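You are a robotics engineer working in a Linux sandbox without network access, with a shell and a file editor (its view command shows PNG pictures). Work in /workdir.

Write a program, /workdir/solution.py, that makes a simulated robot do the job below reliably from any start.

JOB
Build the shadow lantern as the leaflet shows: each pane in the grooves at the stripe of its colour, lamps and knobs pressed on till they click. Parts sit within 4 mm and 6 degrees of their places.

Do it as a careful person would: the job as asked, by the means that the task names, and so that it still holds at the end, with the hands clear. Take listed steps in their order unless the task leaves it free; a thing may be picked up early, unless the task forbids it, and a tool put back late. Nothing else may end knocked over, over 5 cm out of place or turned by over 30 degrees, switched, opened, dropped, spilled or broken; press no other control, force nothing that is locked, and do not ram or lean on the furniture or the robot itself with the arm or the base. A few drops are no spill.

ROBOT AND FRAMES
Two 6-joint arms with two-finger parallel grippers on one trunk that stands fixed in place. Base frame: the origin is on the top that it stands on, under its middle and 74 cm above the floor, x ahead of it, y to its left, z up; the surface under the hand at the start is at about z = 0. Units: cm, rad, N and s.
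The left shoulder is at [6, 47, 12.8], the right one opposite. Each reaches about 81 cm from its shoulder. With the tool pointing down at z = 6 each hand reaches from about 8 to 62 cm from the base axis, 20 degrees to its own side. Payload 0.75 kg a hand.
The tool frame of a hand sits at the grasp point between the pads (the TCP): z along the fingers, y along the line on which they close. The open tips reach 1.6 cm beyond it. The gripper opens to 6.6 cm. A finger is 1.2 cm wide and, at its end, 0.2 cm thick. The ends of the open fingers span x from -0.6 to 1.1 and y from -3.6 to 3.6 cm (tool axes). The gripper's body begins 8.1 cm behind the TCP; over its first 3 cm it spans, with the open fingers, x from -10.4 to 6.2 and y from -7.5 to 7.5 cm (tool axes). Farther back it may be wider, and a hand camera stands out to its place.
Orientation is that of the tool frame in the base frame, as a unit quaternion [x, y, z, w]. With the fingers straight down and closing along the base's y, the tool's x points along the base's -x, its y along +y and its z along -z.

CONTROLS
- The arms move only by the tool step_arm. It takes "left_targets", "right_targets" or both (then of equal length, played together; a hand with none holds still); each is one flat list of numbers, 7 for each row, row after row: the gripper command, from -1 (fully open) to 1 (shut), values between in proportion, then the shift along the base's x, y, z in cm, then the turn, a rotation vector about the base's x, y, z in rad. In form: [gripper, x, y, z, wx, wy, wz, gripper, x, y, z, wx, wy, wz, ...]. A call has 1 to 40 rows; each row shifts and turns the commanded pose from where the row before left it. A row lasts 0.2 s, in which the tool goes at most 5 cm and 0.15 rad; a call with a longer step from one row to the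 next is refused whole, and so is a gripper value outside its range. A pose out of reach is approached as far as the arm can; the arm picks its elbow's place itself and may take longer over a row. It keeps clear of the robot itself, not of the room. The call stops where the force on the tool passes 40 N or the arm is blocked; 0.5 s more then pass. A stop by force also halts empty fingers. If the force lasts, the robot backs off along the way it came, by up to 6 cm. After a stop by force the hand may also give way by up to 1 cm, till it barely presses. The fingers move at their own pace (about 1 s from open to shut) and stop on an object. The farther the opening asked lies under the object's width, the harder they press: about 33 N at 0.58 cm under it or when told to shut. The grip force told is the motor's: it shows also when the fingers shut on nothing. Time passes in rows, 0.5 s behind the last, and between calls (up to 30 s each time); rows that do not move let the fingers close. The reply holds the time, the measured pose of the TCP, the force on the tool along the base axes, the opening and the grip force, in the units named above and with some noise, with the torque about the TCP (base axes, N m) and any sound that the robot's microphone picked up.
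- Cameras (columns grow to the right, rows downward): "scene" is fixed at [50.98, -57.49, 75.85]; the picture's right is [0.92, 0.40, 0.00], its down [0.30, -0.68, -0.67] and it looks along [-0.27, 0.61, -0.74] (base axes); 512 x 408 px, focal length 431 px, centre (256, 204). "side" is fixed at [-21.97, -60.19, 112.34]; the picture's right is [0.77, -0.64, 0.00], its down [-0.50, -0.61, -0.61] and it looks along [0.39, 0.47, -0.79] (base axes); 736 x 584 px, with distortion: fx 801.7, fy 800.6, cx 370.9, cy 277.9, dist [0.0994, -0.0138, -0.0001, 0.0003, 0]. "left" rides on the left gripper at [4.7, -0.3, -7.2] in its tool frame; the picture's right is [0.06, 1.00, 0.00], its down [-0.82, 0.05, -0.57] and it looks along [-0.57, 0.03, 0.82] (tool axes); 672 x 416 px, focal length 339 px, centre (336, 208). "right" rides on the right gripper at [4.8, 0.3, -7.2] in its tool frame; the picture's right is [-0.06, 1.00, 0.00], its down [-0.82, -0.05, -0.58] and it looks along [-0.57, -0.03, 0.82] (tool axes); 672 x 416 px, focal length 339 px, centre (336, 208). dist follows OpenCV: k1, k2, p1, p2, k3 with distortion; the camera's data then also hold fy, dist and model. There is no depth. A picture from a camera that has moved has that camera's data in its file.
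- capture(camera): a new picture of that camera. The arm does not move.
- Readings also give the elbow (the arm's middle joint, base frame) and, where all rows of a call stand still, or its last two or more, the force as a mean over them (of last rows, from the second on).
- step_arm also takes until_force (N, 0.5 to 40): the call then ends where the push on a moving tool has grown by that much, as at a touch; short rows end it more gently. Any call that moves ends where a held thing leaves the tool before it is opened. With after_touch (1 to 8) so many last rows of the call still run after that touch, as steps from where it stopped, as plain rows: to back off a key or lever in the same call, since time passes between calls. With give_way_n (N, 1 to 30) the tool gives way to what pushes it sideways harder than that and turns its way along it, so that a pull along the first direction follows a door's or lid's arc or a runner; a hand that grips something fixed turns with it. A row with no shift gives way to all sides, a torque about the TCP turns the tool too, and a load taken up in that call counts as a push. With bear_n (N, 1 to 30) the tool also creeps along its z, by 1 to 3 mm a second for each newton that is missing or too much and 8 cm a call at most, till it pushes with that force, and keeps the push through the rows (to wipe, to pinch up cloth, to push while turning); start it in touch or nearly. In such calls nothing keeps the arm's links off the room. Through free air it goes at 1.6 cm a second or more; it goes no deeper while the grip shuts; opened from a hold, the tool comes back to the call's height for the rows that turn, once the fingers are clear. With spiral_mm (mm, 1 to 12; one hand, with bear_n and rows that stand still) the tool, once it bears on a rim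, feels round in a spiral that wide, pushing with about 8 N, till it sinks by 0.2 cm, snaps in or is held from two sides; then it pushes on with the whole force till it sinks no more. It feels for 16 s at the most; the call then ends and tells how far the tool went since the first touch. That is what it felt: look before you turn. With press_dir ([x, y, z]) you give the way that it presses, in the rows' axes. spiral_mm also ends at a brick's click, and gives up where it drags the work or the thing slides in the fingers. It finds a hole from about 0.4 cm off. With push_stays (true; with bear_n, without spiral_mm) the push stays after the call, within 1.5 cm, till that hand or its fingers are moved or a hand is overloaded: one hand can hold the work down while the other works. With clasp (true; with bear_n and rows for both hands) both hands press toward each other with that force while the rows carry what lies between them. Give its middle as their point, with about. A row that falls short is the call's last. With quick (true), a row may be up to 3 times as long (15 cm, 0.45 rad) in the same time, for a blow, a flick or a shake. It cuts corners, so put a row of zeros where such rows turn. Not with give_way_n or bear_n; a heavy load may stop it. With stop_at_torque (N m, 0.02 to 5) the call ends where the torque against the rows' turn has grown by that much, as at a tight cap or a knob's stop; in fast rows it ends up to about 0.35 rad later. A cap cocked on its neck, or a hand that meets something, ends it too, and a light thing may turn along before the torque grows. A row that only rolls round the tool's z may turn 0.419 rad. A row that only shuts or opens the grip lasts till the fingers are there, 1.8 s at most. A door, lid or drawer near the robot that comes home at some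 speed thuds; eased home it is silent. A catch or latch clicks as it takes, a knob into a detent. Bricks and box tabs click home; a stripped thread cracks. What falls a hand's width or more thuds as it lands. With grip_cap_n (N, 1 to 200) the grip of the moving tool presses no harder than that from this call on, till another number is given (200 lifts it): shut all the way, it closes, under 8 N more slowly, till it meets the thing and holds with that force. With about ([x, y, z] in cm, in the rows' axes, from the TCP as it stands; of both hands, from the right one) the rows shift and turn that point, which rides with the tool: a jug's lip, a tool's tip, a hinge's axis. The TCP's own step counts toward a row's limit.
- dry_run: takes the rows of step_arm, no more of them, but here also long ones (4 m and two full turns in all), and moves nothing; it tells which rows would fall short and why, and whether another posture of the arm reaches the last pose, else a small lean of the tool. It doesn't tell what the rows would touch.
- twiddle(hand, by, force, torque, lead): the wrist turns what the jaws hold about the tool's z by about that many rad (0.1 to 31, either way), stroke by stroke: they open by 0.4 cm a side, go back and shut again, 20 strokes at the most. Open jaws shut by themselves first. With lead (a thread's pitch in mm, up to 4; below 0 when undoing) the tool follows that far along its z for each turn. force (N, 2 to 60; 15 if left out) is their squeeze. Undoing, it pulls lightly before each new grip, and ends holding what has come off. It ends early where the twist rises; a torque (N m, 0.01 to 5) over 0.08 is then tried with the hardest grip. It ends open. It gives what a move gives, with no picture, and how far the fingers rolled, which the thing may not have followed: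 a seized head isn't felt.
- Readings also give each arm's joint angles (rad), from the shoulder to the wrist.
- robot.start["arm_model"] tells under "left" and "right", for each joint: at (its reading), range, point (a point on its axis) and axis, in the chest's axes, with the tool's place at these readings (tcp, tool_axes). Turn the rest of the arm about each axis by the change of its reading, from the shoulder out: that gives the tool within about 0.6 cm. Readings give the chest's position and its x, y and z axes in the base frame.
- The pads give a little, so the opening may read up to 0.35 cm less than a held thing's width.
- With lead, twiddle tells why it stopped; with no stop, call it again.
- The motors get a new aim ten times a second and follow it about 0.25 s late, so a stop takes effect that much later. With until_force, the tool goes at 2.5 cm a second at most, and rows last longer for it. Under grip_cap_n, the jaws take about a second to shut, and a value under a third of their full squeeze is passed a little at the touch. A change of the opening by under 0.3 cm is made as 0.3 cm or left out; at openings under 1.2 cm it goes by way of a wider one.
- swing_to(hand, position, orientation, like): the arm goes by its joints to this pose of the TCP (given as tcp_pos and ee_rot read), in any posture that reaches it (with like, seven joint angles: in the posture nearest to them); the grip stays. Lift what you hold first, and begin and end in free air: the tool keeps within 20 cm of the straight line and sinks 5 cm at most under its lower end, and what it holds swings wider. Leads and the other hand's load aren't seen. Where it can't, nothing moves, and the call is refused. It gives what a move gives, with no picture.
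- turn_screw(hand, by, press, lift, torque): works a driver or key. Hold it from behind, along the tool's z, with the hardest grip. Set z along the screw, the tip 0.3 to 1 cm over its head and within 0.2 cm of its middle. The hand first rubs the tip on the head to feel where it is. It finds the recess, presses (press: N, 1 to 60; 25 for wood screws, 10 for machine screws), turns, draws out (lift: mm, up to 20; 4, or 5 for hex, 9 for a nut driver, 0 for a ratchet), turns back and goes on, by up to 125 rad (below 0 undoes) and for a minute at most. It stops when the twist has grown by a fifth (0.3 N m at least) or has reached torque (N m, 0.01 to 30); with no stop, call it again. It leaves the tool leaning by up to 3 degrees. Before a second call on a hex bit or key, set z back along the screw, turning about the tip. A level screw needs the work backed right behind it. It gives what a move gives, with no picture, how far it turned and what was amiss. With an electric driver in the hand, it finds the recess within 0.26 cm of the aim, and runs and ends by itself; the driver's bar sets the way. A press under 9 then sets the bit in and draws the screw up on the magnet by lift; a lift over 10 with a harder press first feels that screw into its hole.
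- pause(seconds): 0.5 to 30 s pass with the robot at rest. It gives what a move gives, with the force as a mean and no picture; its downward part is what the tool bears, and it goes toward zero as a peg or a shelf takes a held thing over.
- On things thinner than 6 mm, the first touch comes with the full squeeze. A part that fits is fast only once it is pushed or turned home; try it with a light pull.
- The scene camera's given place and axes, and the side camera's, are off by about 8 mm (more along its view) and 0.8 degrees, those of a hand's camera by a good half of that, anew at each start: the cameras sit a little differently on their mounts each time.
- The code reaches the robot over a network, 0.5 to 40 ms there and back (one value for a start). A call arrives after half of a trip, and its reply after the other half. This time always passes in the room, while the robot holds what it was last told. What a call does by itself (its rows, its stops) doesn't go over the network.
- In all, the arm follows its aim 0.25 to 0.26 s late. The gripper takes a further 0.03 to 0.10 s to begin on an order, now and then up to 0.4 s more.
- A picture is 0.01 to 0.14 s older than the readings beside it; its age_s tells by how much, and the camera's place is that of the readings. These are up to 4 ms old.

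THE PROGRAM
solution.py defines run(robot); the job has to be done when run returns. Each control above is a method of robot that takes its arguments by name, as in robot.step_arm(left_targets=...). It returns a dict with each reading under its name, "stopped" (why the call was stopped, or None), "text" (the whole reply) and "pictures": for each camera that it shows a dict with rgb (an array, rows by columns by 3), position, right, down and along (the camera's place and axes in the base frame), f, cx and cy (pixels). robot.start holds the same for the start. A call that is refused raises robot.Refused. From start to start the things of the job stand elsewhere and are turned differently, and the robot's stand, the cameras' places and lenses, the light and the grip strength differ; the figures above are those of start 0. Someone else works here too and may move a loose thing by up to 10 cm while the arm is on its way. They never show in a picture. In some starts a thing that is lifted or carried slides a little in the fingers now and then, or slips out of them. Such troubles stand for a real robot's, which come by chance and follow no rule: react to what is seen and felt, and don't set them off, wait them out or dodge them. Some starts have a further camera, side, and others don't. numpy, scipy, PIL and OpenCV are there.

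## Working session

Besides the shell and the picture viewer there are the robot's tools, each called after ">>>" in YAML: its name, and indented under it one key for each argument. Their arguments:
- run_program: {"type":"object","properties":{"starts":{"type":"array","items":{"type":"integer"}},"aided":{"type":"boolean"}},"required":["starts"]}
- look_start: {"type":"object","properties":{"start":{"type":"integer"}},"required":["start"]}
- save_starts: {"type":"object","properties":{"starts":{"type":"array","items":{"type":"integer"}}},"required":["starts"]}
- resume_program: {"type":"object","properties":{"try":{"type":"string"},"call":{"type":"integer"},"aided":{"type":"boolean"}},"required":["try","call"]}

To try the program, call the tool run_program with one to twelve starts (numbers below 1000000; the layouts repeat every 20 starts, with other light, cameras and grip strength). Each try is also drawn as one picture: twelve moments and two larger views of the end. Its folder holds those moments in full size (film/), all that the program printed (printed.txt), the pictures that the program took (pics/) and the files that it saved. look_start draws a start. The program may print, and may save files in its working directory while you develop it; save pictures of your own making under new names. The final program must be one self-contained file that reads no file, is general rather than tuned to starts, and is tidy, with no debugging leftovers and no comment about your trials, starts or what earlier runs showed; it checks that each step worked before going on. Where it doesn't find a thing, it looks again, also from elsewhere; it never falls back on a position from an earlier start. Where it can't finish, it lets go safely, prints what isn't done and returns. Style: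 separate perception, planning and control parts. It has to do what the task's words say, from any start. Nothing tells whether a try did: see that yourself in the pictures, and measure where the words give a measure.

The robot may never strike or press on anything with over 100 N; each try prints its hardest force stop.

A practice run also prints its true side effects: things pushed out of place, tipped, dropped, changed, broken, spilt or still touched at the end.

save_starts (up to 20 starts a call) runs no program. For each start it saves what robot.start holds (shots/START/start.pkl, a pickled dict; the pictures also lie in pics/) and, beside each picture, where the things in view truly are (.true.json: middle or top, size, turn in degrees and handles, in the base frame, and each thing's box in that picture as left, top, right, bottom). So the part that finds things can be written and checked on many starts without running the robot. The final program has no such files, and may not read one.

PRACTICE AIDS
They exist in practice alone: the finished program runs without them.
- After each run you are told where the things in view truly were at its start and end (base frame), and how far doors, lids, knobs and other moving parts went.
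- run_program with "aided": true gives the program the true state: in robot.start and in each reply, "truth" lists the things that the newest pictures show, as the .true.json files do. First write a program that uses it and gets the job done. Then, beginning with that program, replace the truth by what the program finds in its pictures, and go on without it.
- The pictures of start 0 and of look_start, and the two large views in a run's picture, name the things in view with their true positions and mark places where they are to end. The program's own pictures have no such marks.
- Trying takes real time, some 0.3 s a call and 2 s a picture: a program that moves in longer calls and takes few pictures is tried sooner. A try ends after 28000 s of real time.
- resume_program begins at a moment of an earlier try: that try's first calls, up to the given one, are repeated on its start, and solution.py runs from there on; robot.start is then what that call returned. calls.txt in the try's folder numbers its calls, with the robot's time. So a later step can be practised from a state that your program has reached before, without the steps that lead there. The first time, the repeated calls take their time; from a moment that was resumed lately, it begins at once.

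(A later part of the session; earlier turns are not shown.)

```bash
cd /workdir; cat src/h_planning.py src/i_drive.py
```

```text
# ======================================================================================
# Planning: free space, routes, viewpoints and grasps
# ======================================================================================

PINCH = np.array([0.35, 0, 1.0])  # the middle of the pads in the tool's frame
ROOM = 1.6                        # the gap kept on the way
HUBS = ((25, 22, 28, 0.9), (30, 35, 27, 0.4), (24, 8, 33, 1.1), (22, 25, 38, 0.9))  # x, y, z, azimuth, left arm
TRUNK = Solid(list(itertools.product((-5.5, 5.5), (-5.5, 5.5), (0, 12))))
MAST = Solid([(x + lean, y, z) for x, y in itertools.product((-3.5, 3.5), repeat=2) for lean, z in ((0, 12), (-19, 70))])
CABINET = Solid(list(itertools.product((12.5, 90), (-100, -56.5), (0, 90))))  # past the table's right end
UNSEEN = Solid(list(itertools.product((8, 50), (-48, 42), (0, 16))))


def table_solid(level):
    return Solid(list(itertools.product((-60, 120), (-120, 120), (-20, level))))


def leaflet_solid(foot):
    """The leaflet leans back from just behind the parts."""
    return Solid([(x, y, z) for y in (-45, 45) for x, z in ((foot, 0), (foot + 14.4, 32), (foot + 30, 32), (foot + 30, 0))])


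def finger_hull(gap):
    return Hull.joined([shape.hull.at(upright(y=side * gap / 2)) for side, shape in FINGERS.items()])


class Space:
    """The room that one arm has among the things and the other arm, as they are now."""

    def __init__(self, scene, arm, without=(), alone=False):
        self.arm, other = arm, scene.other(arm)
        standing = [thing for thing in scene.things if not thing.held and thing not in without]
        level = np.clip(min([TRAY] + [thing.hull().low[:, 2].min() + 0.05 for thing in without]), 0, TRAY)
        furniture = [table_solid(level), TRUNK, MAST, CABINET, leaflet_solid(scene.depth + 2)] + [UNSEEN] * (not scene.surveyed)
        self.fixed = Hull.joined([Hull.of(furniture)] + [thing.hull() for thing in standing])
        self.hand = self._loaded(scene, arm)
        self.other = None if alone else self._body(other, self._loaded(scene, other), other.q)

    @staticmethod
    def _loaded(scene, arm):
        return Hull.joined([finger_hull(arm.gap), PALM.hull] + [t.kind.shape.hull.at(t.on_parent) for t in scene.on(arm)])

    @staticmethod
    def _body(arm, hand, q):
        chain = arm.chain(q)
        return Hull.joined([hand.at(composed(chain)), FOREARM.hull.at(composed(chain[:8])), ELBOW.hull.at(composed(chain[:6]))])

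    def clearance(self, q, hand=None, limit=ROOM):
        body = self._body(self.arm, hand or self.hand, q)
        gap = body.distance(self.fixed, limit)
        return gap if self.other is None else min(gap, body.distance(self.other, limit + 2) - 2)

    def _detours(self, q):
        T = self.arm.pose(q)
        inward = unit((SHOULDERS[self.arm.hand] - T[:3, 3]) * (1, 1, 0))
        steps = ((4, 0), (9, 0), (15, 3), (4, 8), (12, 12), (20, 16))
        return [self.arm.joints_for(shifted(T, rise * UP + back * inward)) for rise, back in steps]

    def _waypoints(self, start, goal):
        """Batches of postures to pass through: first drawn back from both ends, then ever more scattered."""
        side, chance = np.sign(SHOULDERS[self.arm.hand][1]), np.random.default_rng(0)
        hubs = [rigid(tool_turn(-side * azimuth, 0.4), (x, side * y, z)) for x, y, z, azimuth in HUBS]
        yield self._detours(start) + self._detours(goal) + [self.arm.joints_for(T) for T in hubs] + self.arm.trail[-8:]
        yield [end + (side * swing, 0, -lift, 0, 0, 0) for end in (start, goal) for swing in (0, 0.25, 0.5, 0.75) for lift in (0.2, 0.45, 0.7)]
        for scale in (0.1, 0.2):
            yield [end + scale * chance.normal((0, -0.5, -0.5, 0, 0, 0)) for end in (start, goal) for _ in range(16)]

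    def route(self, goal):
        """Postures that lead to the goal with room to spare, by the cheapest way that proves free, if any."""
        nodes = [self.arm.q, goal]
        ends = [(self.arm.pose(q)[:3, 3], self.clearance(q)) for q in nodes]

        def roomy(q):
            tool = self.arm.pose(q)[:3, 3]
            return self.clearance(q) > min(ROOM, *(gap + 0.2 * np.linalg.norm(tool - end) for end, gap in ends)) - 0.1

        @lru_cache(None)
        def length(i, j):
            return stride(self.arm.hand, nodes[i], nodes[j])

        @lru_cache(None)
        def free(i, j):
            count = int(length(i, j) / 1.2) + 1
            coarse_first = sorted(range(1, count), key=lambda k: -(k & -k))
            return all(roomy(nodes[i] + (nodes[j] - nodes[i]) * k / count) for k in coarse_first)

        for batch in self._waypoints(*nodes):
            nodes += [q for q in batch if q is not None and within_range(q) and roomy(q)]
            queue, reached = [(0.0, 0.0, (0,))], set()
            while queue:
                _, cost, way = heapq.heappop(queue)
                if way[-1] in reached or len(way) > 1 and not free(*way[-2:]):
                    continue
                if way[-1] == 1:
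                    return [nodes[k] for k in way[1:]]
                reached.add(way[-1])
                for k in set(range(len(nodes))) - reached:
                    further = cost + 4 + length(way[-1], k)
                    heapq.heappush(queue, (further + length(k, 1), further, way + (k,)))
        return None


def stride(hand, a, b):
    """How far the tool goes between two postures, with a turn counted at the hand's length."""
    step = twist_between(forward(hand, a), forward(hand, b))
    return max(np.linalg.norm(step[:3]), 28 * np.linalg.norm(step[3:]), 25 * np.abs(b - a).max())


def bearing(arm, point):
    x, y, _ = point - SHOULDERS[arm.hand]
    return np.arctan2(y, x)


def viewpoint(arm, target, swing, tilt, distance):
    """The posture that shows the target over the fingertips; swing and tilt are in degrees."""
    R = tool_turn(bearing(arm, target) + swing * DEG, tilt * DEG)
    eye = target - distance * R @ rot_y(-22 * DEG) @ UP
    return arm.joints_for(rigid(R, eye - R @ arm.mount.T[:3, 3]))


@dataclass
class Plan:
    arm: Arm
    part: Thing
    turn: float       # about the part's axis: the side from which it is taken
    pinch: np.ndarray  # the pads' middle and the tool's axes, in the part's frame so turned
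    seat: np.ndarray   # on the base, turned to suit the arm
    lift: float        # how far the part must rise to come free
    cost: float
    origin: np.ndarray = None  # the part's pose when it was taken
    clicked: bool = False

    @property
    def grip(self):
        """The part's pose in the tool's frame, as planned."""
        return rigid(None, PINCH) @ inverse(self.pinch)

    @property
    def askew(self):
        """Whether the held part has slid or swung far between the pads."""
        return (np.abs(twist_between(rigid(None, PINCH), self.part.pose.T)) > (0.6, 0.6, 0.45, 0.1, 0.1, 0.1)).any()

    @property
    def fulfilled(self):
        """Whether the part is on the base and has clicked, or else sits where it should."""
        T = self.part.on_parent
        right = np.linalg.norm((T - self.seat)[:3, 3]) < 0.35 and lean_of(T) < 5 * DEG
        return self.part.mounted and (self.clicked if self.part.kind.press else right)

    def grasp(self):
        return self.part.T @ upright(yaw=self.turn) @ inverse(self.grip)


def backed(T, distance):
    """A tool pose drawn back and up."""
    return shifted(T, distance * unit(UP - 1.5 * T[:3, 2]))


def effort(space, fingers, poses):
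    """How awkward these tool poses are: near things, near the end of the reach, or with a twisted wrist."""
    cost = 0
    for T in poses:
        q = space.arm.joints_for(T)
        if q is None:
            return np.inf
        tight, roomy = fingers.at(T).distance(space.fixed, 1.3), space.clearance(q, PALM.hull, 2.2)
        if tight < 0.1 or roomy < 0.7:
            return np.inf
        cost = max(cost, 1.5 * (1.3 - tight) ** 2 + (2.2 - roomy) ** 2 + 6 * max(0, 1 - q[2]) ** 2
                   + 6 * max(0, 0.6 - q[4]) ** 2 + 0.4 * q[3] ** 2 + 0.05 * q[5] ** 2)
    return cost


def plans_for(scene, arm, parts, seat, retreat):
    """The grasps of one arm that serve both where a part is and at the seat; a retreat makes them shallower."""
    kind = parts[0].kind
    turns = np.arange(0, 6.28, kind.period or 20 * DEG)
    spaces = {part: Space(scene, arm, [part], alone=True) for part in parts}
    wide, narrow = finger_hull(kind.opening), finger_hull(kind.release)
    for (rank, (x, y, z, azimuth)), tilt in itertools.product(enumerate(kind.pinches), range(0, 61, 5)):
        pinch = rigid(tool_turn(azimuth, tilt * DEG), (x, y, z)) @ upright(z=-retreat)
        holds = [upright(yaw=turn) @ pinch @ rigid(None, -PINCH) for turn in turns]
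        placing = [effort(spaces[parts[0]], narrow, [shifted(T, kind.clear * UP), T, backed(T, 2), backed(T, 5)])
                   for T in scene.base.T @ seat @ holds]
        for part in parts if np.isfinite(min(placing)) else ():
            lift = kind.clear if part.mounted else kind.lift
            taking = [effort(spaces[part], wide, [T, backed(T, 3), backed(T, 6), shifted(T, lift * UP)])
                      for T in part.T @ holds]
            cost = min(placing) + min(taking) + (tilt / 45) ** 2 + 0.05 * rank + 0.7 * (arm.hand != kind.hand)
            if np.isfinite(cost):
                yield Plan(arm, part, turns[np.argmin(taking)], pinch, seat @ upright(yaw=turns[np.argmin(placing)]), lift, cost)


def plan_move(scene, parts, seat):
    for retreat in (0, 0.25, 0.45):
        plans = [plan for arm in scene.arms.values() for plan in plans_for(scene, arm, parts, seat, retreat)]
        if plans:
            return min(plans, key=lambda plan: plan.cost)
    raise Setback(f"no grasp of the {parts[0].kind.name} suits its seat")


def hosts_of(scene, kind, seat):
    """The seated parts that guide a part to its seat."""
    return [thing for thing in scene.on(scene.base)
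            if thing.kind is kind.host and np.linalg.norm((thing.on_parent - seat)[:2, 3]) < kind.span + 1.5]


def mouth(scene, plan, rise=0.0):
    """The part's pose so far over the place where it begins to go in; on the way in it follows its hosts' lean."""
    kind = plan.part.kind
    T, hosts = shifted(plan.seat, (kind.entry + min(rise, 0)) * UP), hosts_of(scene, kind, plan.seat)
    if hosts:
        guides = np.array([apply(host.on_parent, (T[2, 3] + kind.tip - host.on_parent[2, 3]) * UP) for host in hosts]) @ (1, 1j, 0)
        nominal = np.array([nearest_seat(host) for host in hosts]) @ (1, 1j, 0)
        twist = np.angle(np.vdot(nominal - nominal.mean(), guides) + 1e-6)
        T = rigid(rot_z(twist) @ T[:3, :3], (guides.mean().real, guides.mean().imag, T[2, 3]))
    return shifted(scene.base.T @ T, max(rise, 0) * UP)


def nearest_seat(thing):
    seats = [seat[:3, 3] for step in LEAFLET for kind, seat in step if kind is thing.kind]
    return min(seats, key=lambda seat: np.linalg.norm(seat - thing.on_parent[:3, 3]))


def misgiving(scene, plan, information=None):
    """How unsure it is where a held part is against its seat, in cm, now or after some new information."""
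    chain = plan.part.chain({plan.arm: plan.arm.stance()})
    cov = scene.belief.cov if information is None else scene.belief.informed(information)
    motions = [plan.part.kind.gauge[:5] @ scene.belief.sensitivity(host.chain(), chain)
               for host in hosts_of(scene, plan.part.kind, plan.seat) or [scene.base]]
    return np.sqrt(np.mean([np.trace(motion @ cov @ motion.T) for motion in motions]))


def ranked_views(scene, plan, subjects):
    """Postures of the other arm, each with the misgiving that its camera would leave; the best first."""
    observer, kind, belief = scene.other(plan.arm), plan.part.kind, scene.belief
    space, target = Space(scene, observer), apply(plan.part.T, kind.tip * UP)
    views = []
    for swing, tilt, distance in itertools.product(range(-90, 91, 18), (10, 30, 48), (17, 24)):
        postures = (viewpoint(observer, target, swing, tilt, distance + kind.span / 2 + more) for more in (0, 3))
        q = next((q for q in postures if q is not None and space.clearance(q) >= ROOM), None)
        if q is None:
            continue
        shot = scene.imagine(observer, q)
        scene.stage([shot], subjects)
        information = np.zeros_like(belief.cov)
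        for contour in contours_of([shot], gap=7):
            link = belief.sensitivity(shot.chain, contour.item.chain)
            information += link.T @ contour.evidence(np.full(len(contour), 0.8))[0] @ link
        views.append((misgiving(scene, plan, information), q))
    return sorted(views, key=lambda view: view[0])


# ======================================================================================
# Control 1: moving soft, sticky joints
# ======================================================================================

class Setback(Exception):
    """A step did not go as planned; it may be tried again."""


def eased(count):
    return (1 - np.cos(np.pi * np.arange(1, count + 1) / count)) / 2


class Drive:
    """Commands one arm. A joint rests at its command less a sag and less a drag against its last motion."""

    SAG = np.array([0, -11, -7, 0, -1, 0]) * 1e-3
    DRAG = np.array([2.5, 10, 7, 3.5, 3, 3.5]) * 1e-3
    SCATTER = np.array([1.5, 2, 2.5, 2.5, 3, 3]) * 1e-3
    DRIFT = np.array([0.006, 0.018, 0.012, 0.008, 0.01, 0.01])   # of the sag, with the arm's travel
    STIFFNESS = np.array([100, 265, 290, 55, 110, 20]) * 100.0   # N cm / rad

    def __init__(self, robot, arm, arms):
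        self.robot, self.arm, self.arms, self.hand = robot, arm, arms, arm.hand
        self.sag, self.drag = self.SAG.copy(), self.DRAG.copy()
        self.doubt = np.tile(np.diag([0.006, 0.003]) ** 2, (6, 1, 1))
        self.aim, self.adrift = forward(self.hand, arm.q + self.sag), True
        self.grip, self.sounds, self.lesson = -1.0, [], None

    def send(self, commands):
        """Plays joint commands, one for each row."""
        for first in range(0, len(commands), 40):
            rows, aims = [], [self.aim] + [forward(self.hand, c) for c in commands[first:first + 40]]
            for a, b in zip(aims, aims[1:]):
                rows += [self.grip, *(b[:3, 3] - a[:3, 3]), *rotvec(b[:3, :3] @ a[:3, :3].T)]
            self._step(rows)
            self.aim = aims[-1]

    def _step(self, rows, **options):
        self._call(self.robot.step_arm, **{self.hand + "_targets": [float(x) for x in rows]}, **options)

    def _call(self, control, **arguments):
        try:
            reply = control(**arguments)
        except self.robot.Refused as refusal:
            raise Setback(f"a move of the {self.hand} arm was refused ({refusal})") from refusal
        for arm in self.arms:
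            arm.read(reply)
        self.sounds += [line for line in reply["text"].splitlines() if line.startswith("heard")]
        if extra(reply): print("      text", extra(reply))  # DBG
        if reply["stopped"] or "out of reach" in reply["text"]:
            self.aim, self.adrift = forward(self.hand, self.arm.q), True
            raise Setback(f"the {self.hand} arm was stopped ({reply['stopped']})")

    def _anchor(self):
        """Rows only add to the robot's own aim, so where that is not known, it is set outright to where the arm is."""
        self.adrift, aim = False, forward(self.hand, self.arm.q + self.sag)
        self._call(self.robot.swing_to, hand=self.hand, position=aim[:3, 3].tolist(),
                   orientation=Rotation.from_matrix(aim[:3, :3]).as_quat().tolist(), like=list(self.arm.angles))
        self.aim = aim

    def _play(self, legs, free, slack=True):
        """Plays legs of postures. A free move touches nothing; with slack it ends with the joints unloaded."""
        start = last = self.arm.q
        commands, ways = [], np.zeros(6)
        for leg in legs:
            steps = np.diff([last, *leg], axis=0)
            for posture, step in zip(leg, steps):
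                ways = np.where(np.abs(steps).sum(0) > 0.0015, np.sign(step), ways)
                commands.append(posture + self.sag + self.drag * ways)
            last = leg[-1]
        self.send(commands + commands[-1:] + [last + self.sag] * slack)
        self.lesson = last - self.arm.q, ways, np.abs(last - start).max()
        if free and not self.adrift:
            self.learn()

    def learn(self):
        """A Kalman update of each joint's sag and drag by how far the last move fell short."""
        shortfall, ways, travel = self.lesson
        self.doubt[:, 0, 0] += (0.0009 + self.DRIFT * travel) ** 2
        self.doubt[:, 1, 1] += (0.0002 + 0.001 * travel) ** 2
        slope = np.c_[np.ones(6), ways]
        link = np.einsum("jab,jb->ja", self.doubt, slope)
        gain = link / ((link * slope).sum(1) + self.SCATTER ** 2 + (self.drag * (ways == 0)) ** 2)[:, None]
        self.sag += gain[:, 0] * shortfall
        self.drag = np.clip(self.drag + gain[:, 1] * shortfall, 0.001, 0.018)
        self.doubt -= gain[:, :, None] * link[:, None]

    def follow(self, path, pace=3.5):
        """Goes from posture to posture through free air, at most pace cm a row."""
        if self.adrift:
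            self._anchor()
        self._play([a + eased(int(1.5 * stride(self.hand, a, b) / pace) + 2)[:, None] * (b - a)
                    for a, b in zip([self.arm.q, *path], path)], True)

    def line(self, *poses, pace=1.0, free=True, slack=True):
        """Takes the tool straight from pose to pose."""
        legs = []
        for a, b in zip([self.arm.pose(), *poses], poses):
            twist = twist_between(a, b)
            count = int(1.5 * max(np.linalg.norm(twist[:3]), 20 * np.linalg.norm(twist[3:])) / pace) + 2
            legs.append([self.arm.joints_for(nudged(a, twist * share), LEEWAY) for share in eased(count)])
            if any(q is None for q in legs[-1]):
                raise Setback(f"a straight move is beyond the {self.hand} arm's reach")
        self._play(legs, free, slack)

    def push(self, posture, point, force):
        """Bears down at a point on the tool, with each joint commanded just so far that it keeps the posture."""
        torques = -force * jacobian(self.hand, posture, point)[2]
        self._ramp(posture + self.sag + torques / self.STIFFNESS)

    def relax(self):
        self._ramp(self.arm.q + self.sag)

    def _ramp(self, command):
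        start = backward(self.hand, self.aim)
        self.send([*(start + eased(4)[:, None] * (command - start)), command])

    def fingers(self, gap, squeeze=200):
        self.grip = float(np.clip(1 - 2 * gap / OPEN, -1, 1))
        self._step([self.grip, 0, 0, 0, 0, 0, 0], grip_cap_n=squeeze)
```

```bash
cd /workdir; cat src/j_survey.py src/k_builder.py
```

```text
# ======================================================================================
# Control 2: looking around
# ======================================================================================

# Viewpoints as (swing, tilt, distance); the swing is outward for positive values.
BASE_VIEWS = [(0, 5, 34), (50, 22, 37), (-35, 8, 34), (80, 5, 33), (0, 25, 38), (25, 12, 35)]
TRAY_VIEWS = {  # each with its target
    "right": [((20, -24, 2), 20, 5, 32), ((16, -32, 2), 30, 0, 32), ((30, -32, 2), -45, 10, 33),
              ((35, -22, 4), 45, 10, 32), ((26, -22, 2), -50, 10, 33)],
    "left": [((22, 26, 2), 0, 5, 32), ((16, 32, 2), 30, 0, 32), ((18, 24, 2), -60, 0, 35),
             ((24, 16, 2), 45, 10, 33), ((37, 20, 4), 45, 15, 34), ((34, 18, 3), -30, 10, 33)]}
CLOSE_VIEWS = [(25, 15, 27), (-25, 15, 27), (0, 30, 32), (50, 30, 32)]
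REST_VIEWS = [(0, 28, 43), (20, 25, 43), (0, 20, 45), (40, 20, 45)]
PARKED = np.array([0.3, -0.7, 2.0, 0, 1.3, 0])
STANDS = (PANE_RACK, POST_RACK, SPINDLE_BLOCK)
LOOSE = {DRUM: 1, FRAME: 1, WHEEL: 1, LAMP: 2, KNOB: 4}


class Surveyor:
    """Moves the cameras about to find the base and the parts."""

    def __init__(self, robot):
        self.scene = Scene(robot)
        arms = list(self.scene.arms.values())
        self.drives = {arm: Drive(robot, arm, arms) for arm in arms}

    def try_going(self, arm, q):
        """Takes an arm to a posture if there is a free way; says whether there was one."""
        path = Space(self.scene, arm).route(q)
        if path and np.abs(q - arm.q).max() > 0.01:
            arm.trail += [arm.q, *path[:-1]]
            self.drives[arm].follow(path)
        if not path: print("  no way", arm.hand, arm.q, q)  # DBG
        return bool(path)

    def go(self, arm, q):
        if not self.try_going(arm, q):
            raise Setback(f"the {arm.hand} arm has no free way")

    def face(self, arm, target, views):
        """Brings the camera to the first of these viewpoints that is free; says whether there was one."""
        space, outward = Space(self.scene, arm), -np.sign(SHOULDERS[arm.hand][1])
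        for swing, tilt, distance in views:
            q = viewpoint(arm, np.array(target, float), outward * swing, tilt, distance)
            if q is not None and space.clearance(q) >= ROOM and self.try_going(arm, q):
                return True
        return False

    def site(self):
        base = self.scene.base
        return base.middle if base else np.append(np.mean(AREAS["base"], 1), DECK)

    def rest(self, arm):
        """Draws an arm back to its own side, from where it overlooks the base."""
        if not self.face(arm, self.site(), REST_VIEWS):
            raise Setback(f"the {arm.hand} arm cannot draw back")

    def park(self, arm):
        """Draws an arm so far out that the other one can work on its side."""
        self.go(arm, PARKED * (np.sign(-SHOULDERS[arm.hand][1]), 1, 1, 1, 1, 1))

    def sight(self, arms, thing):
        """Looks for a thing, with what it stands on or bears, about where it was; gives the sighting."""
        scene, root = self.scene, thing.parent or thing
        group = [root] + scene.on(root)
        scene.belief.loosen(root.pose, spread(0.15, 0.03, 0.2, 0.6))
        for member in group[1:] if root is not scene.base else ():
            scene.belief.loosen(member.pose, spread(0.03, 0.02, 0.4, 0.4))
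        method = partial(search_with_jumps, {thing.pose: SLIP, root.pose: SHOVE})
        found = scene.study([scene.photograph(arm) for arm in arms], group, method)
        print("  spot", *[arm.hand for arm in arms], thing.kind.name, [np.round(v, 2).tolist() for v in found.values()], thing.middle)  # DBG
        if thing is root:
            return pooled(found.values())
        sighting = found.pop(thing)
        return sighting if root is not scene.base or convincing(found.values()) else (0.0, 0)

    def inspect(self, arms, thing, *sightings):
        """Looks for a thing at its known place from one side after another, till all sightings together are sure."""
        for arm, view in itertools.product(arms, CLOSE_VIEWS):
            if not convincing(sightings) and self.face(arm, thing.middle, [view]):
                sightings += (self.sight([arm], thing),)
        return convincing(sightings)

    def nearer_first(self, thing):
        return sorted(self.drives, key=lambda arm: np.linalg.norm(thing.middle - SHOULDERS[arm.hand]))

    def seek(self, thing, arms):
        """Searches ever wider around its last place for a thing that is no longer there."""
        scene, place = self.scene, thing.middle * (1, 1, 0)
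        scene.surveyed = False
        try:
            for reach, arm in itertools.product((12, 20), arms):
                way = heading(bearing(arm, place))
                shots = [scene.photograph(arm) for swing, tilt in ((25, 8), (-25, 18)) for step in (-0.6, 0, 0.6)
                         if self.face(arm, place + step * reach * way, [(swing, tilt, 35), (0, tilt + 10, 40)])]
                self.rest(arm)
                if shots and scene.relocate(thing, shots, reach):
                    return True
            return False
        finally:
            scene.surveyed = True

    def calibrate(self, arm):
        """Learns the arm's errors from the base and the fingers as its camera sees them."""
        scene, sightings, method = self.scene, 0, partial(search_from, arm.mount, MOUNT_DEPTHS)
        for view in BASE_VIEWS:
            if sightings < 3 and self.face(arm, self.site(), [view]):
                shots = [scene.photograph(arm)]
                found = scene.study(shots, [arm], method)  # DBG
                print(arm.hand, "fingers", np.round(found[arm], 2), twist_between(arm.nominal_mount, arm.mount.T))  # DBG
                if found[arm][0] >= SEEN:  # ALT if scene.study(shots, [arm], method)[arm][0] >= SEEN:
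                    method = Fit
                if scene.base is None:
                    sightings += scene.find_base(shots) is not None
                else:
                    found = scene.study(shots, [scene.base], search)[scene.base]
                    print(arm.hand, "base", np.round(found, 2))  # DBG
                    sightings += found[0] >= SEEN
        if sightings < 2:
            raise Setback(f"the {arm.hand} camera does not find the base")

    def missing(self, arm):
        kinds = [thing.kind for thing in self.scene.things]
        wanted = {**dict.fromkeys(STANDS, 1), **LOOSE}
        return {kind: n - kinds.count(kind) for kind, n in wanted.items() if kind.hand == arm.hand and n > kinds.count(kind)}

    def scan(self, arm):
        """Looks over the arm's side, again from elsewhere while something is missing."""
        scene, shots, area = self.scene, [], AREAS[arm.hand]
        for turn in (0, 30, -25):
            if not self.missing(arm):
                break
            shots = shots[-6:] + [scene.photograph(arm) for target, swing, tilt, distance in TRAY_VIEWS[arm.hand]
                                  if self.face(arm, target, [(swing + turn, tilt, distance), (turn, 5, distance + 2)])]
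            for kind, count in self.missing(arm).items():
                if kind in STANDS:
                    scene.find_stand(kind, shots, area)
                else:
                    scene.find(kind, shots, scene.before_leaflet(area), count)

    def survey(self):
        scene = self.scene
        for hand in ("right", "left"):
            arm = scene.arms[hand]
            self.rest(scene.other(arm))
            self.calibrate(arm)
            self.scan(arm)
        scene.surveyed = True


# ======================================================================================
# Control 3: taking a part and seating it
# ======================================================================================

PECKS = 16


class Fitter(Surveyor):
    """Carries out a plan, step by step; a step that fails raises a Setback."""

    def reach(self, arm, *poses):
        """The posture for the first of these poses that is within reach."""
        postures = (arm.joints_for(T, leeway) for leeway in (0, LEEWAY) for T in poses)
        q = next((q for q in postures if q is not None), None)
        if q is None:
            raise Setback(f"a pose is beyond the {arm.hand} arm's reach")
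        return q

    def make_room(self, plan):
        """Takes the idle arm out of the way; the working one goes first where it hems that one in."""
        idle = self.scene.other(plan.arm)
        withdraw = self.park if idle is self.nearer_first(plan.part)[0] else self.rest
        try:
            withdraw(idle)
        except Setback:
            self.rest(plan.arm)
            withdraw(idle)
        if idle.gap < OPEN - 0.3:
            self.drives[idle].fingers(OPEN)

    def gripping(self, plan):
        kind = plan.part.kind
        return max(0.1, 0.6 * kind.width - 0.2) < plan.arm.gap < kind.width + 0.35

    def take(self, plan):
        arm, part, kind = plan.arm, plan.part, plan.part.kind
        drive = self.drives[arm]
        self.go(arm, self.reach(arm, backed(plan.grasp(), 6)))
        drive.fingers(kind.opening)
        if self.sight([arm], part)[0] < SEEN:
            if not self.inspect([arm], part):
                raise Setback(f"the {kind.name} is not where it was")
            self.go(arm, self.reach(arm, backed(plan.grasp(), 6)))
        self.approach(arm, backed(plan.grasp(), 2.5))
        for rise in (0, 0.25):
            drive.line(shifted(plan.grasp(), rise * UP), pace=0.8)
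            print("  grasp error", twist_between(plan.grasp(), arm.pose()), end="")  # DBG
            drive.fingers(0, kind.squeeze)
            print("  gap", arm.gap, "error", twist_between(plan.grasp(), arm.pose()))  # DBG
            if self.gripping(plan):
                self.grasped(plan)
                return drive.line(shifted(arm.pose(), plan.lift * UP), free=False)
            if arm.gap < kind.width:
                break
            drive.fingers(kind.opening)
        raise Setback(f"the fingers missed the {kind.name}")

    def approach(self, arm, T):
        """Takes the tool straight to a pose, again till it comes to rest there."""
        for within in (0.25, 0.35, 0.5):
            self.drives[arm].line(T)
            if np.linalg.norm((arm.pose() - T)[:3, 3]) < within:
                return
        raise Setback(f"the {arm.hand} hand is held up on its way")

    def grasped(self, plan):
        """Enters the part as held: the pads centre it, and along them it stays as it was."""
        plan.origin = plan.part.T @ upright(yaw=plan.turn)
        slip = inverse(plan.arm.pose()) @ plan.grasp() @ rigid(None, PINCH)
        slip = rigid(rot_y(rotvec(slip[:3, :3])[1]), slip[:3, 3] * (1, 0, 1))
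        self.scene.put(plan.part, slip, plan.part.kind.grip_doubt, plan.arm, inverse(plan.pinch))

    def held_at(self, plan, rise):
        """The tool's pose with the part that far over the mouth of its seat."""
        return mouth(self.scene, plan, rise) @ inverse(plan.part.on_parent)

    def depth(self, plan):
        tip = plan.part.kind.tip * UP
        return (apply(mouth(self.scene, plan), tip) - apply(plan.part.T, tip))[2]

    def subjects(self, plan):
        return [plan.part, self.scene.base] + hosts_of(self.scene, plan.part.kind, plan.seat)

    def look(self, plan, arms, subjects=None):
        """Measures the held part, which may have slid, and what it goes onto; gives those that were seen."""
        scene, part = self.scene, plan.part
        if not self.gripping(plan):
            raise Setback(f"the {part.kind.name} has left the fingers")
        shots = [scene.photograph(arm) for arm in arms]
        method = partial(search_with_jumps, {part.pose: SLIDE, scene.base.pose: SHOVE})
        found = scene.study(shots, subjects or self.subjects(plan), method)
        if found[part][0] < SEEN and found[part][1] > 60:
            found[part] = scene.regain(part, shots)
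        print("  look", *[arm.hand for arm in arms], [np.round(v, 2).tolist() for v in found.values()], "doubt %.3f" % misgiving(scene, plan), "grip", twist_between(rigid(None, PINCH), part.pose.T), "off", self.off(plan))  # DBG
        if refuting(sighting for subject, sighting in found.items() if subject is not part):
            raise Setback("the base is not where it was")
        return {subject for subject, (share, points) in found.items() if share >= SEEN}

    def bring(self, plan):
        scene, arm, kind = self.scene, plan.arm, plan.part.kind
        if refuting([self.sight([scene.other(arm)], scene.base)]):
            raise Setback("the base is not where it was")
        self.go(arm, self.reach(arm, *(self.held_at(plan, kind.clear - kind.entry + more) for more in (0.5, 0, -0.4))))
        scene.belief.loosen(plan.part.pose, 0.5 * kind.grip_doubt)
        scene.belief.loosen(scene.base.pose, spread(0.05, 0, 0, 0.3))
        self.look(plan, [arm])
        self.drives[arm].line(self.held_at(plan, kind.perch))

    def observe(self, plan):
        """Measures the held part against its seat with both hands' cameras, from as many sides as help."""
        scene, observer = self.scene, self.scene.other(plan.arm)
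        seen = self.look(plan, [plan.arm])
        for count in range(3):
            doubt = misgiving(scene, plan)
            if count and doubt < 0.03:
                break
            views = [q for hope, q in ranked_views(scene, plan, self.subjects(plan)) if hope < 0.85 * doubt or not count]
            if not any(self.try_going(observer, q) for q in views[:6]):
                break
            seen |= self.look(plan, [observer])
        if plan.part not in seen or len(seen) < 2:
            raise Setback(f"the {plan.part.kind.name} is not seen over its seat")

    def look_again(self, plan):
        """Measures anew after a touch, which may have shifted the held part, its hosts and the base."""
        scene = self.scene
        scene.belief.loosen(plan.part.pose, plan.part.kind.grip_doubt * (0.5, 0.2, 0.5, 0.4, 0.8, 0.4))
        scene.belief.loosen(scene.base.pose, spread(0.04, 0, 0, 0.25))
        for host in self.subjects(plan)[2:]:
            scene.belief.loosen(host.pose, spread(0.015, 0, 0.2, 0.7))
        if plan.part not in self.look(plan, self.drives):
            raise Setback(f"the {plan.part.kind.name} is no longer seen in the fingers")

    def hover(self, plan, offset, rise=0.35, within=0.1):
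        """Brings the part down to a spot over the mouth of its seat, again till it comes to rest there."""
        high, low = (shifted(self.held_at(plan, rise + more), offset) for more in (0.55, 0))
        tip = apply(plan.part.on_parent, plan.part.kind.tip * UP)
        for count in range(5):
            self.drives[plan.arm].line(*[high] * int(-self.depth(plan) < rise + 0.35), low, pace=0.5, slack=False)
            miss = apply(plan.arm.pose(), tip) - apply(low, tip)
            print("    hover", (10 * miss).round(1), end="")  # DBG
            if np.linalg.norm(miss * (1, 1, 0.4)) < within + 0.02 * count:
                break
        print()  # DBG

    def caught(self, plan):
        """Whether the held part has swung round, as a wide one does unfelt where one side of it is held up."""
        before = plan.part.pose.T
        return plan.part not in self.look(plan, self.drives, [plan.part]) or abs(twist_between(before, plan.part.pose.T)[4]) > 0.04

    def sink(self, plan, offset):
        """Lowers the part in short steps till something bears it; gives how far it then is over its seat."""
        arm, drive, entry, borne = plan.arm, self.drives[plan.arm], plan.part.kind.entry, False
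        unladen, depth = arm.force[2], self.depth(plan)
        goal = depth
        while not borne and depth < entry:
            goal = max(0.22, goal + 0.15, min(depth + np.clip(0.6 * depth, 0.3, 1.0), entry + 0.25))
            drive.line(shifted(self.held_at(plan, -goal), offset), pace=0.5, free=False, slack=False)
            before, depth = depth, self.depth(plan)
            borne = goal - depth > (0.12 if arm.force[2] > unladen + 3.5 else max(0.35, 0.65 * (goal - before)))
            print("      sink %.2f" % goal, self.off(plan), "F %.1f" % (arm.force[2] - unladen))  # DBG
            if plan.part.kind.span > 3 and before < 0.5 <= depth and self.caught(plan):
                return entry
            if 1 < depth < entry - 2.5 and goal - depth < 0.25:
                drive.learn()
        return entry - depth

    def insert(self, plan):
        """Pecks in a widening pattern till the part goes down to its seat, with a fresh look now and then."""
        kind, drive, jammed = plan.part.kind, self.drives[plan.arm], False
        if kind.perch > 2:
            self.hover(plan, np.zeros(3), kind.perch - 0.4, 0.18)
        for count in range(PECKS):
            if jammed or count and count % (2 if kind.lever > 3 else 3) == 0:
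                drive.line(self.held_at(plan, 1.0), pace=0.5, free=not jammed)
                self.look_again(plan)
            offset = 0.06 * np.sqrt(max(0, count - 1)) * heading(2.4 * count)
            print("   peck", count, (10 * offset[:2]).round(1), end="")  # DBG
            self.hover(plan, offset)
            left = self.sink(plan, offset)
            jammed = kind.home < left < kind.entry - 0.35
            if jammed:
                drive.relax()
                self.look_again(plan)
                left = self.sink(plan, 0 * offset)
            if left < kind.home:
                return
        raise Setback(f"the {kind.name} does not find its seat")

    def press(self, plan):
        """Pushes harder and harder till the part clicks."""
        arm, drive, posture = plan.arm, self.drives[plan.arm], plan.arm.q
        foot = (forward(arm.hand, posture) @ plan.part.on_parent)[:3, 3]
        for force in range(10, plan.part.kind.press + 1, 5):
            drive.push(posture, foot, force)
            print("    push", force, self.off(plan), "F", arm.force)  # DBG
            if any(word in sound for sound in drive.sounds for word in ("snap", "click")):
                plan.clicked = True
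                return
        raise Setback(f"the {plan.part.kind.name} does not click")

    def let_go(self, plan):
        drive = self.drives[plan.arm]
        drive.relax()
        drive.fingers(plan.part.kind.release)

    def back_off(self, arm):
        tool = arm.pose()
        self.drives[arm].line(backed(tool, 2), pace=0.6)
        self.drives[arm].line(backed(tool, 5))

    def seat(self, plan):
        """Brings the held part to its seat and leaves it there."""
        kind = plan.part.kind
        self.bring(plan)
        self.observe(plan)
        mark(self, plan, "over")  # DBG
        self.drives[plan.arm].sounds.clear()
        self.insert(plan)
        if kind.press:
            self.press(plan)
        self.let_go(plan)
        self.scene.put(plan.part, plan.seat, spread(0.04, 0.15, 0.2, 2 * bool(kind.period)), self.scene.base)
        self.back_off(plan.arm)

    def confirm(self, plan):
        """Checks with both cameras that the part sits where it should; one that has clicked need not show."""
        part = plan.part
        sighting = self.sight(self.drives, part)
        print("  confirm", np.round(sighting, 2), twist_between(plan.seat, part.on_parent))  # DBG
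        if not plan.clicked and not self.inspect([plan.arm, self.scene.other(plan.arm)], part, sighting):
            raise Setback(f"the {part.kind.name} is not seen at its seat")
        if not plan.fulfilled:
            raise Setback(f"the {part.kind.name} does not sit right")
        mark(self, plan, "done")  # DBG

    def off(self, plan):  # DBG
        tip, M, T = plan.part.kind.tip * UP, mouth(self.scene, plan), plan.part.T  # DBG
        return np.r_[10 * (apply(T, tip) - apply(M, tip)), 1000 * rotvec(T[:3, :3] @ M[:3, :3].T)].round(1)  # DBG
```

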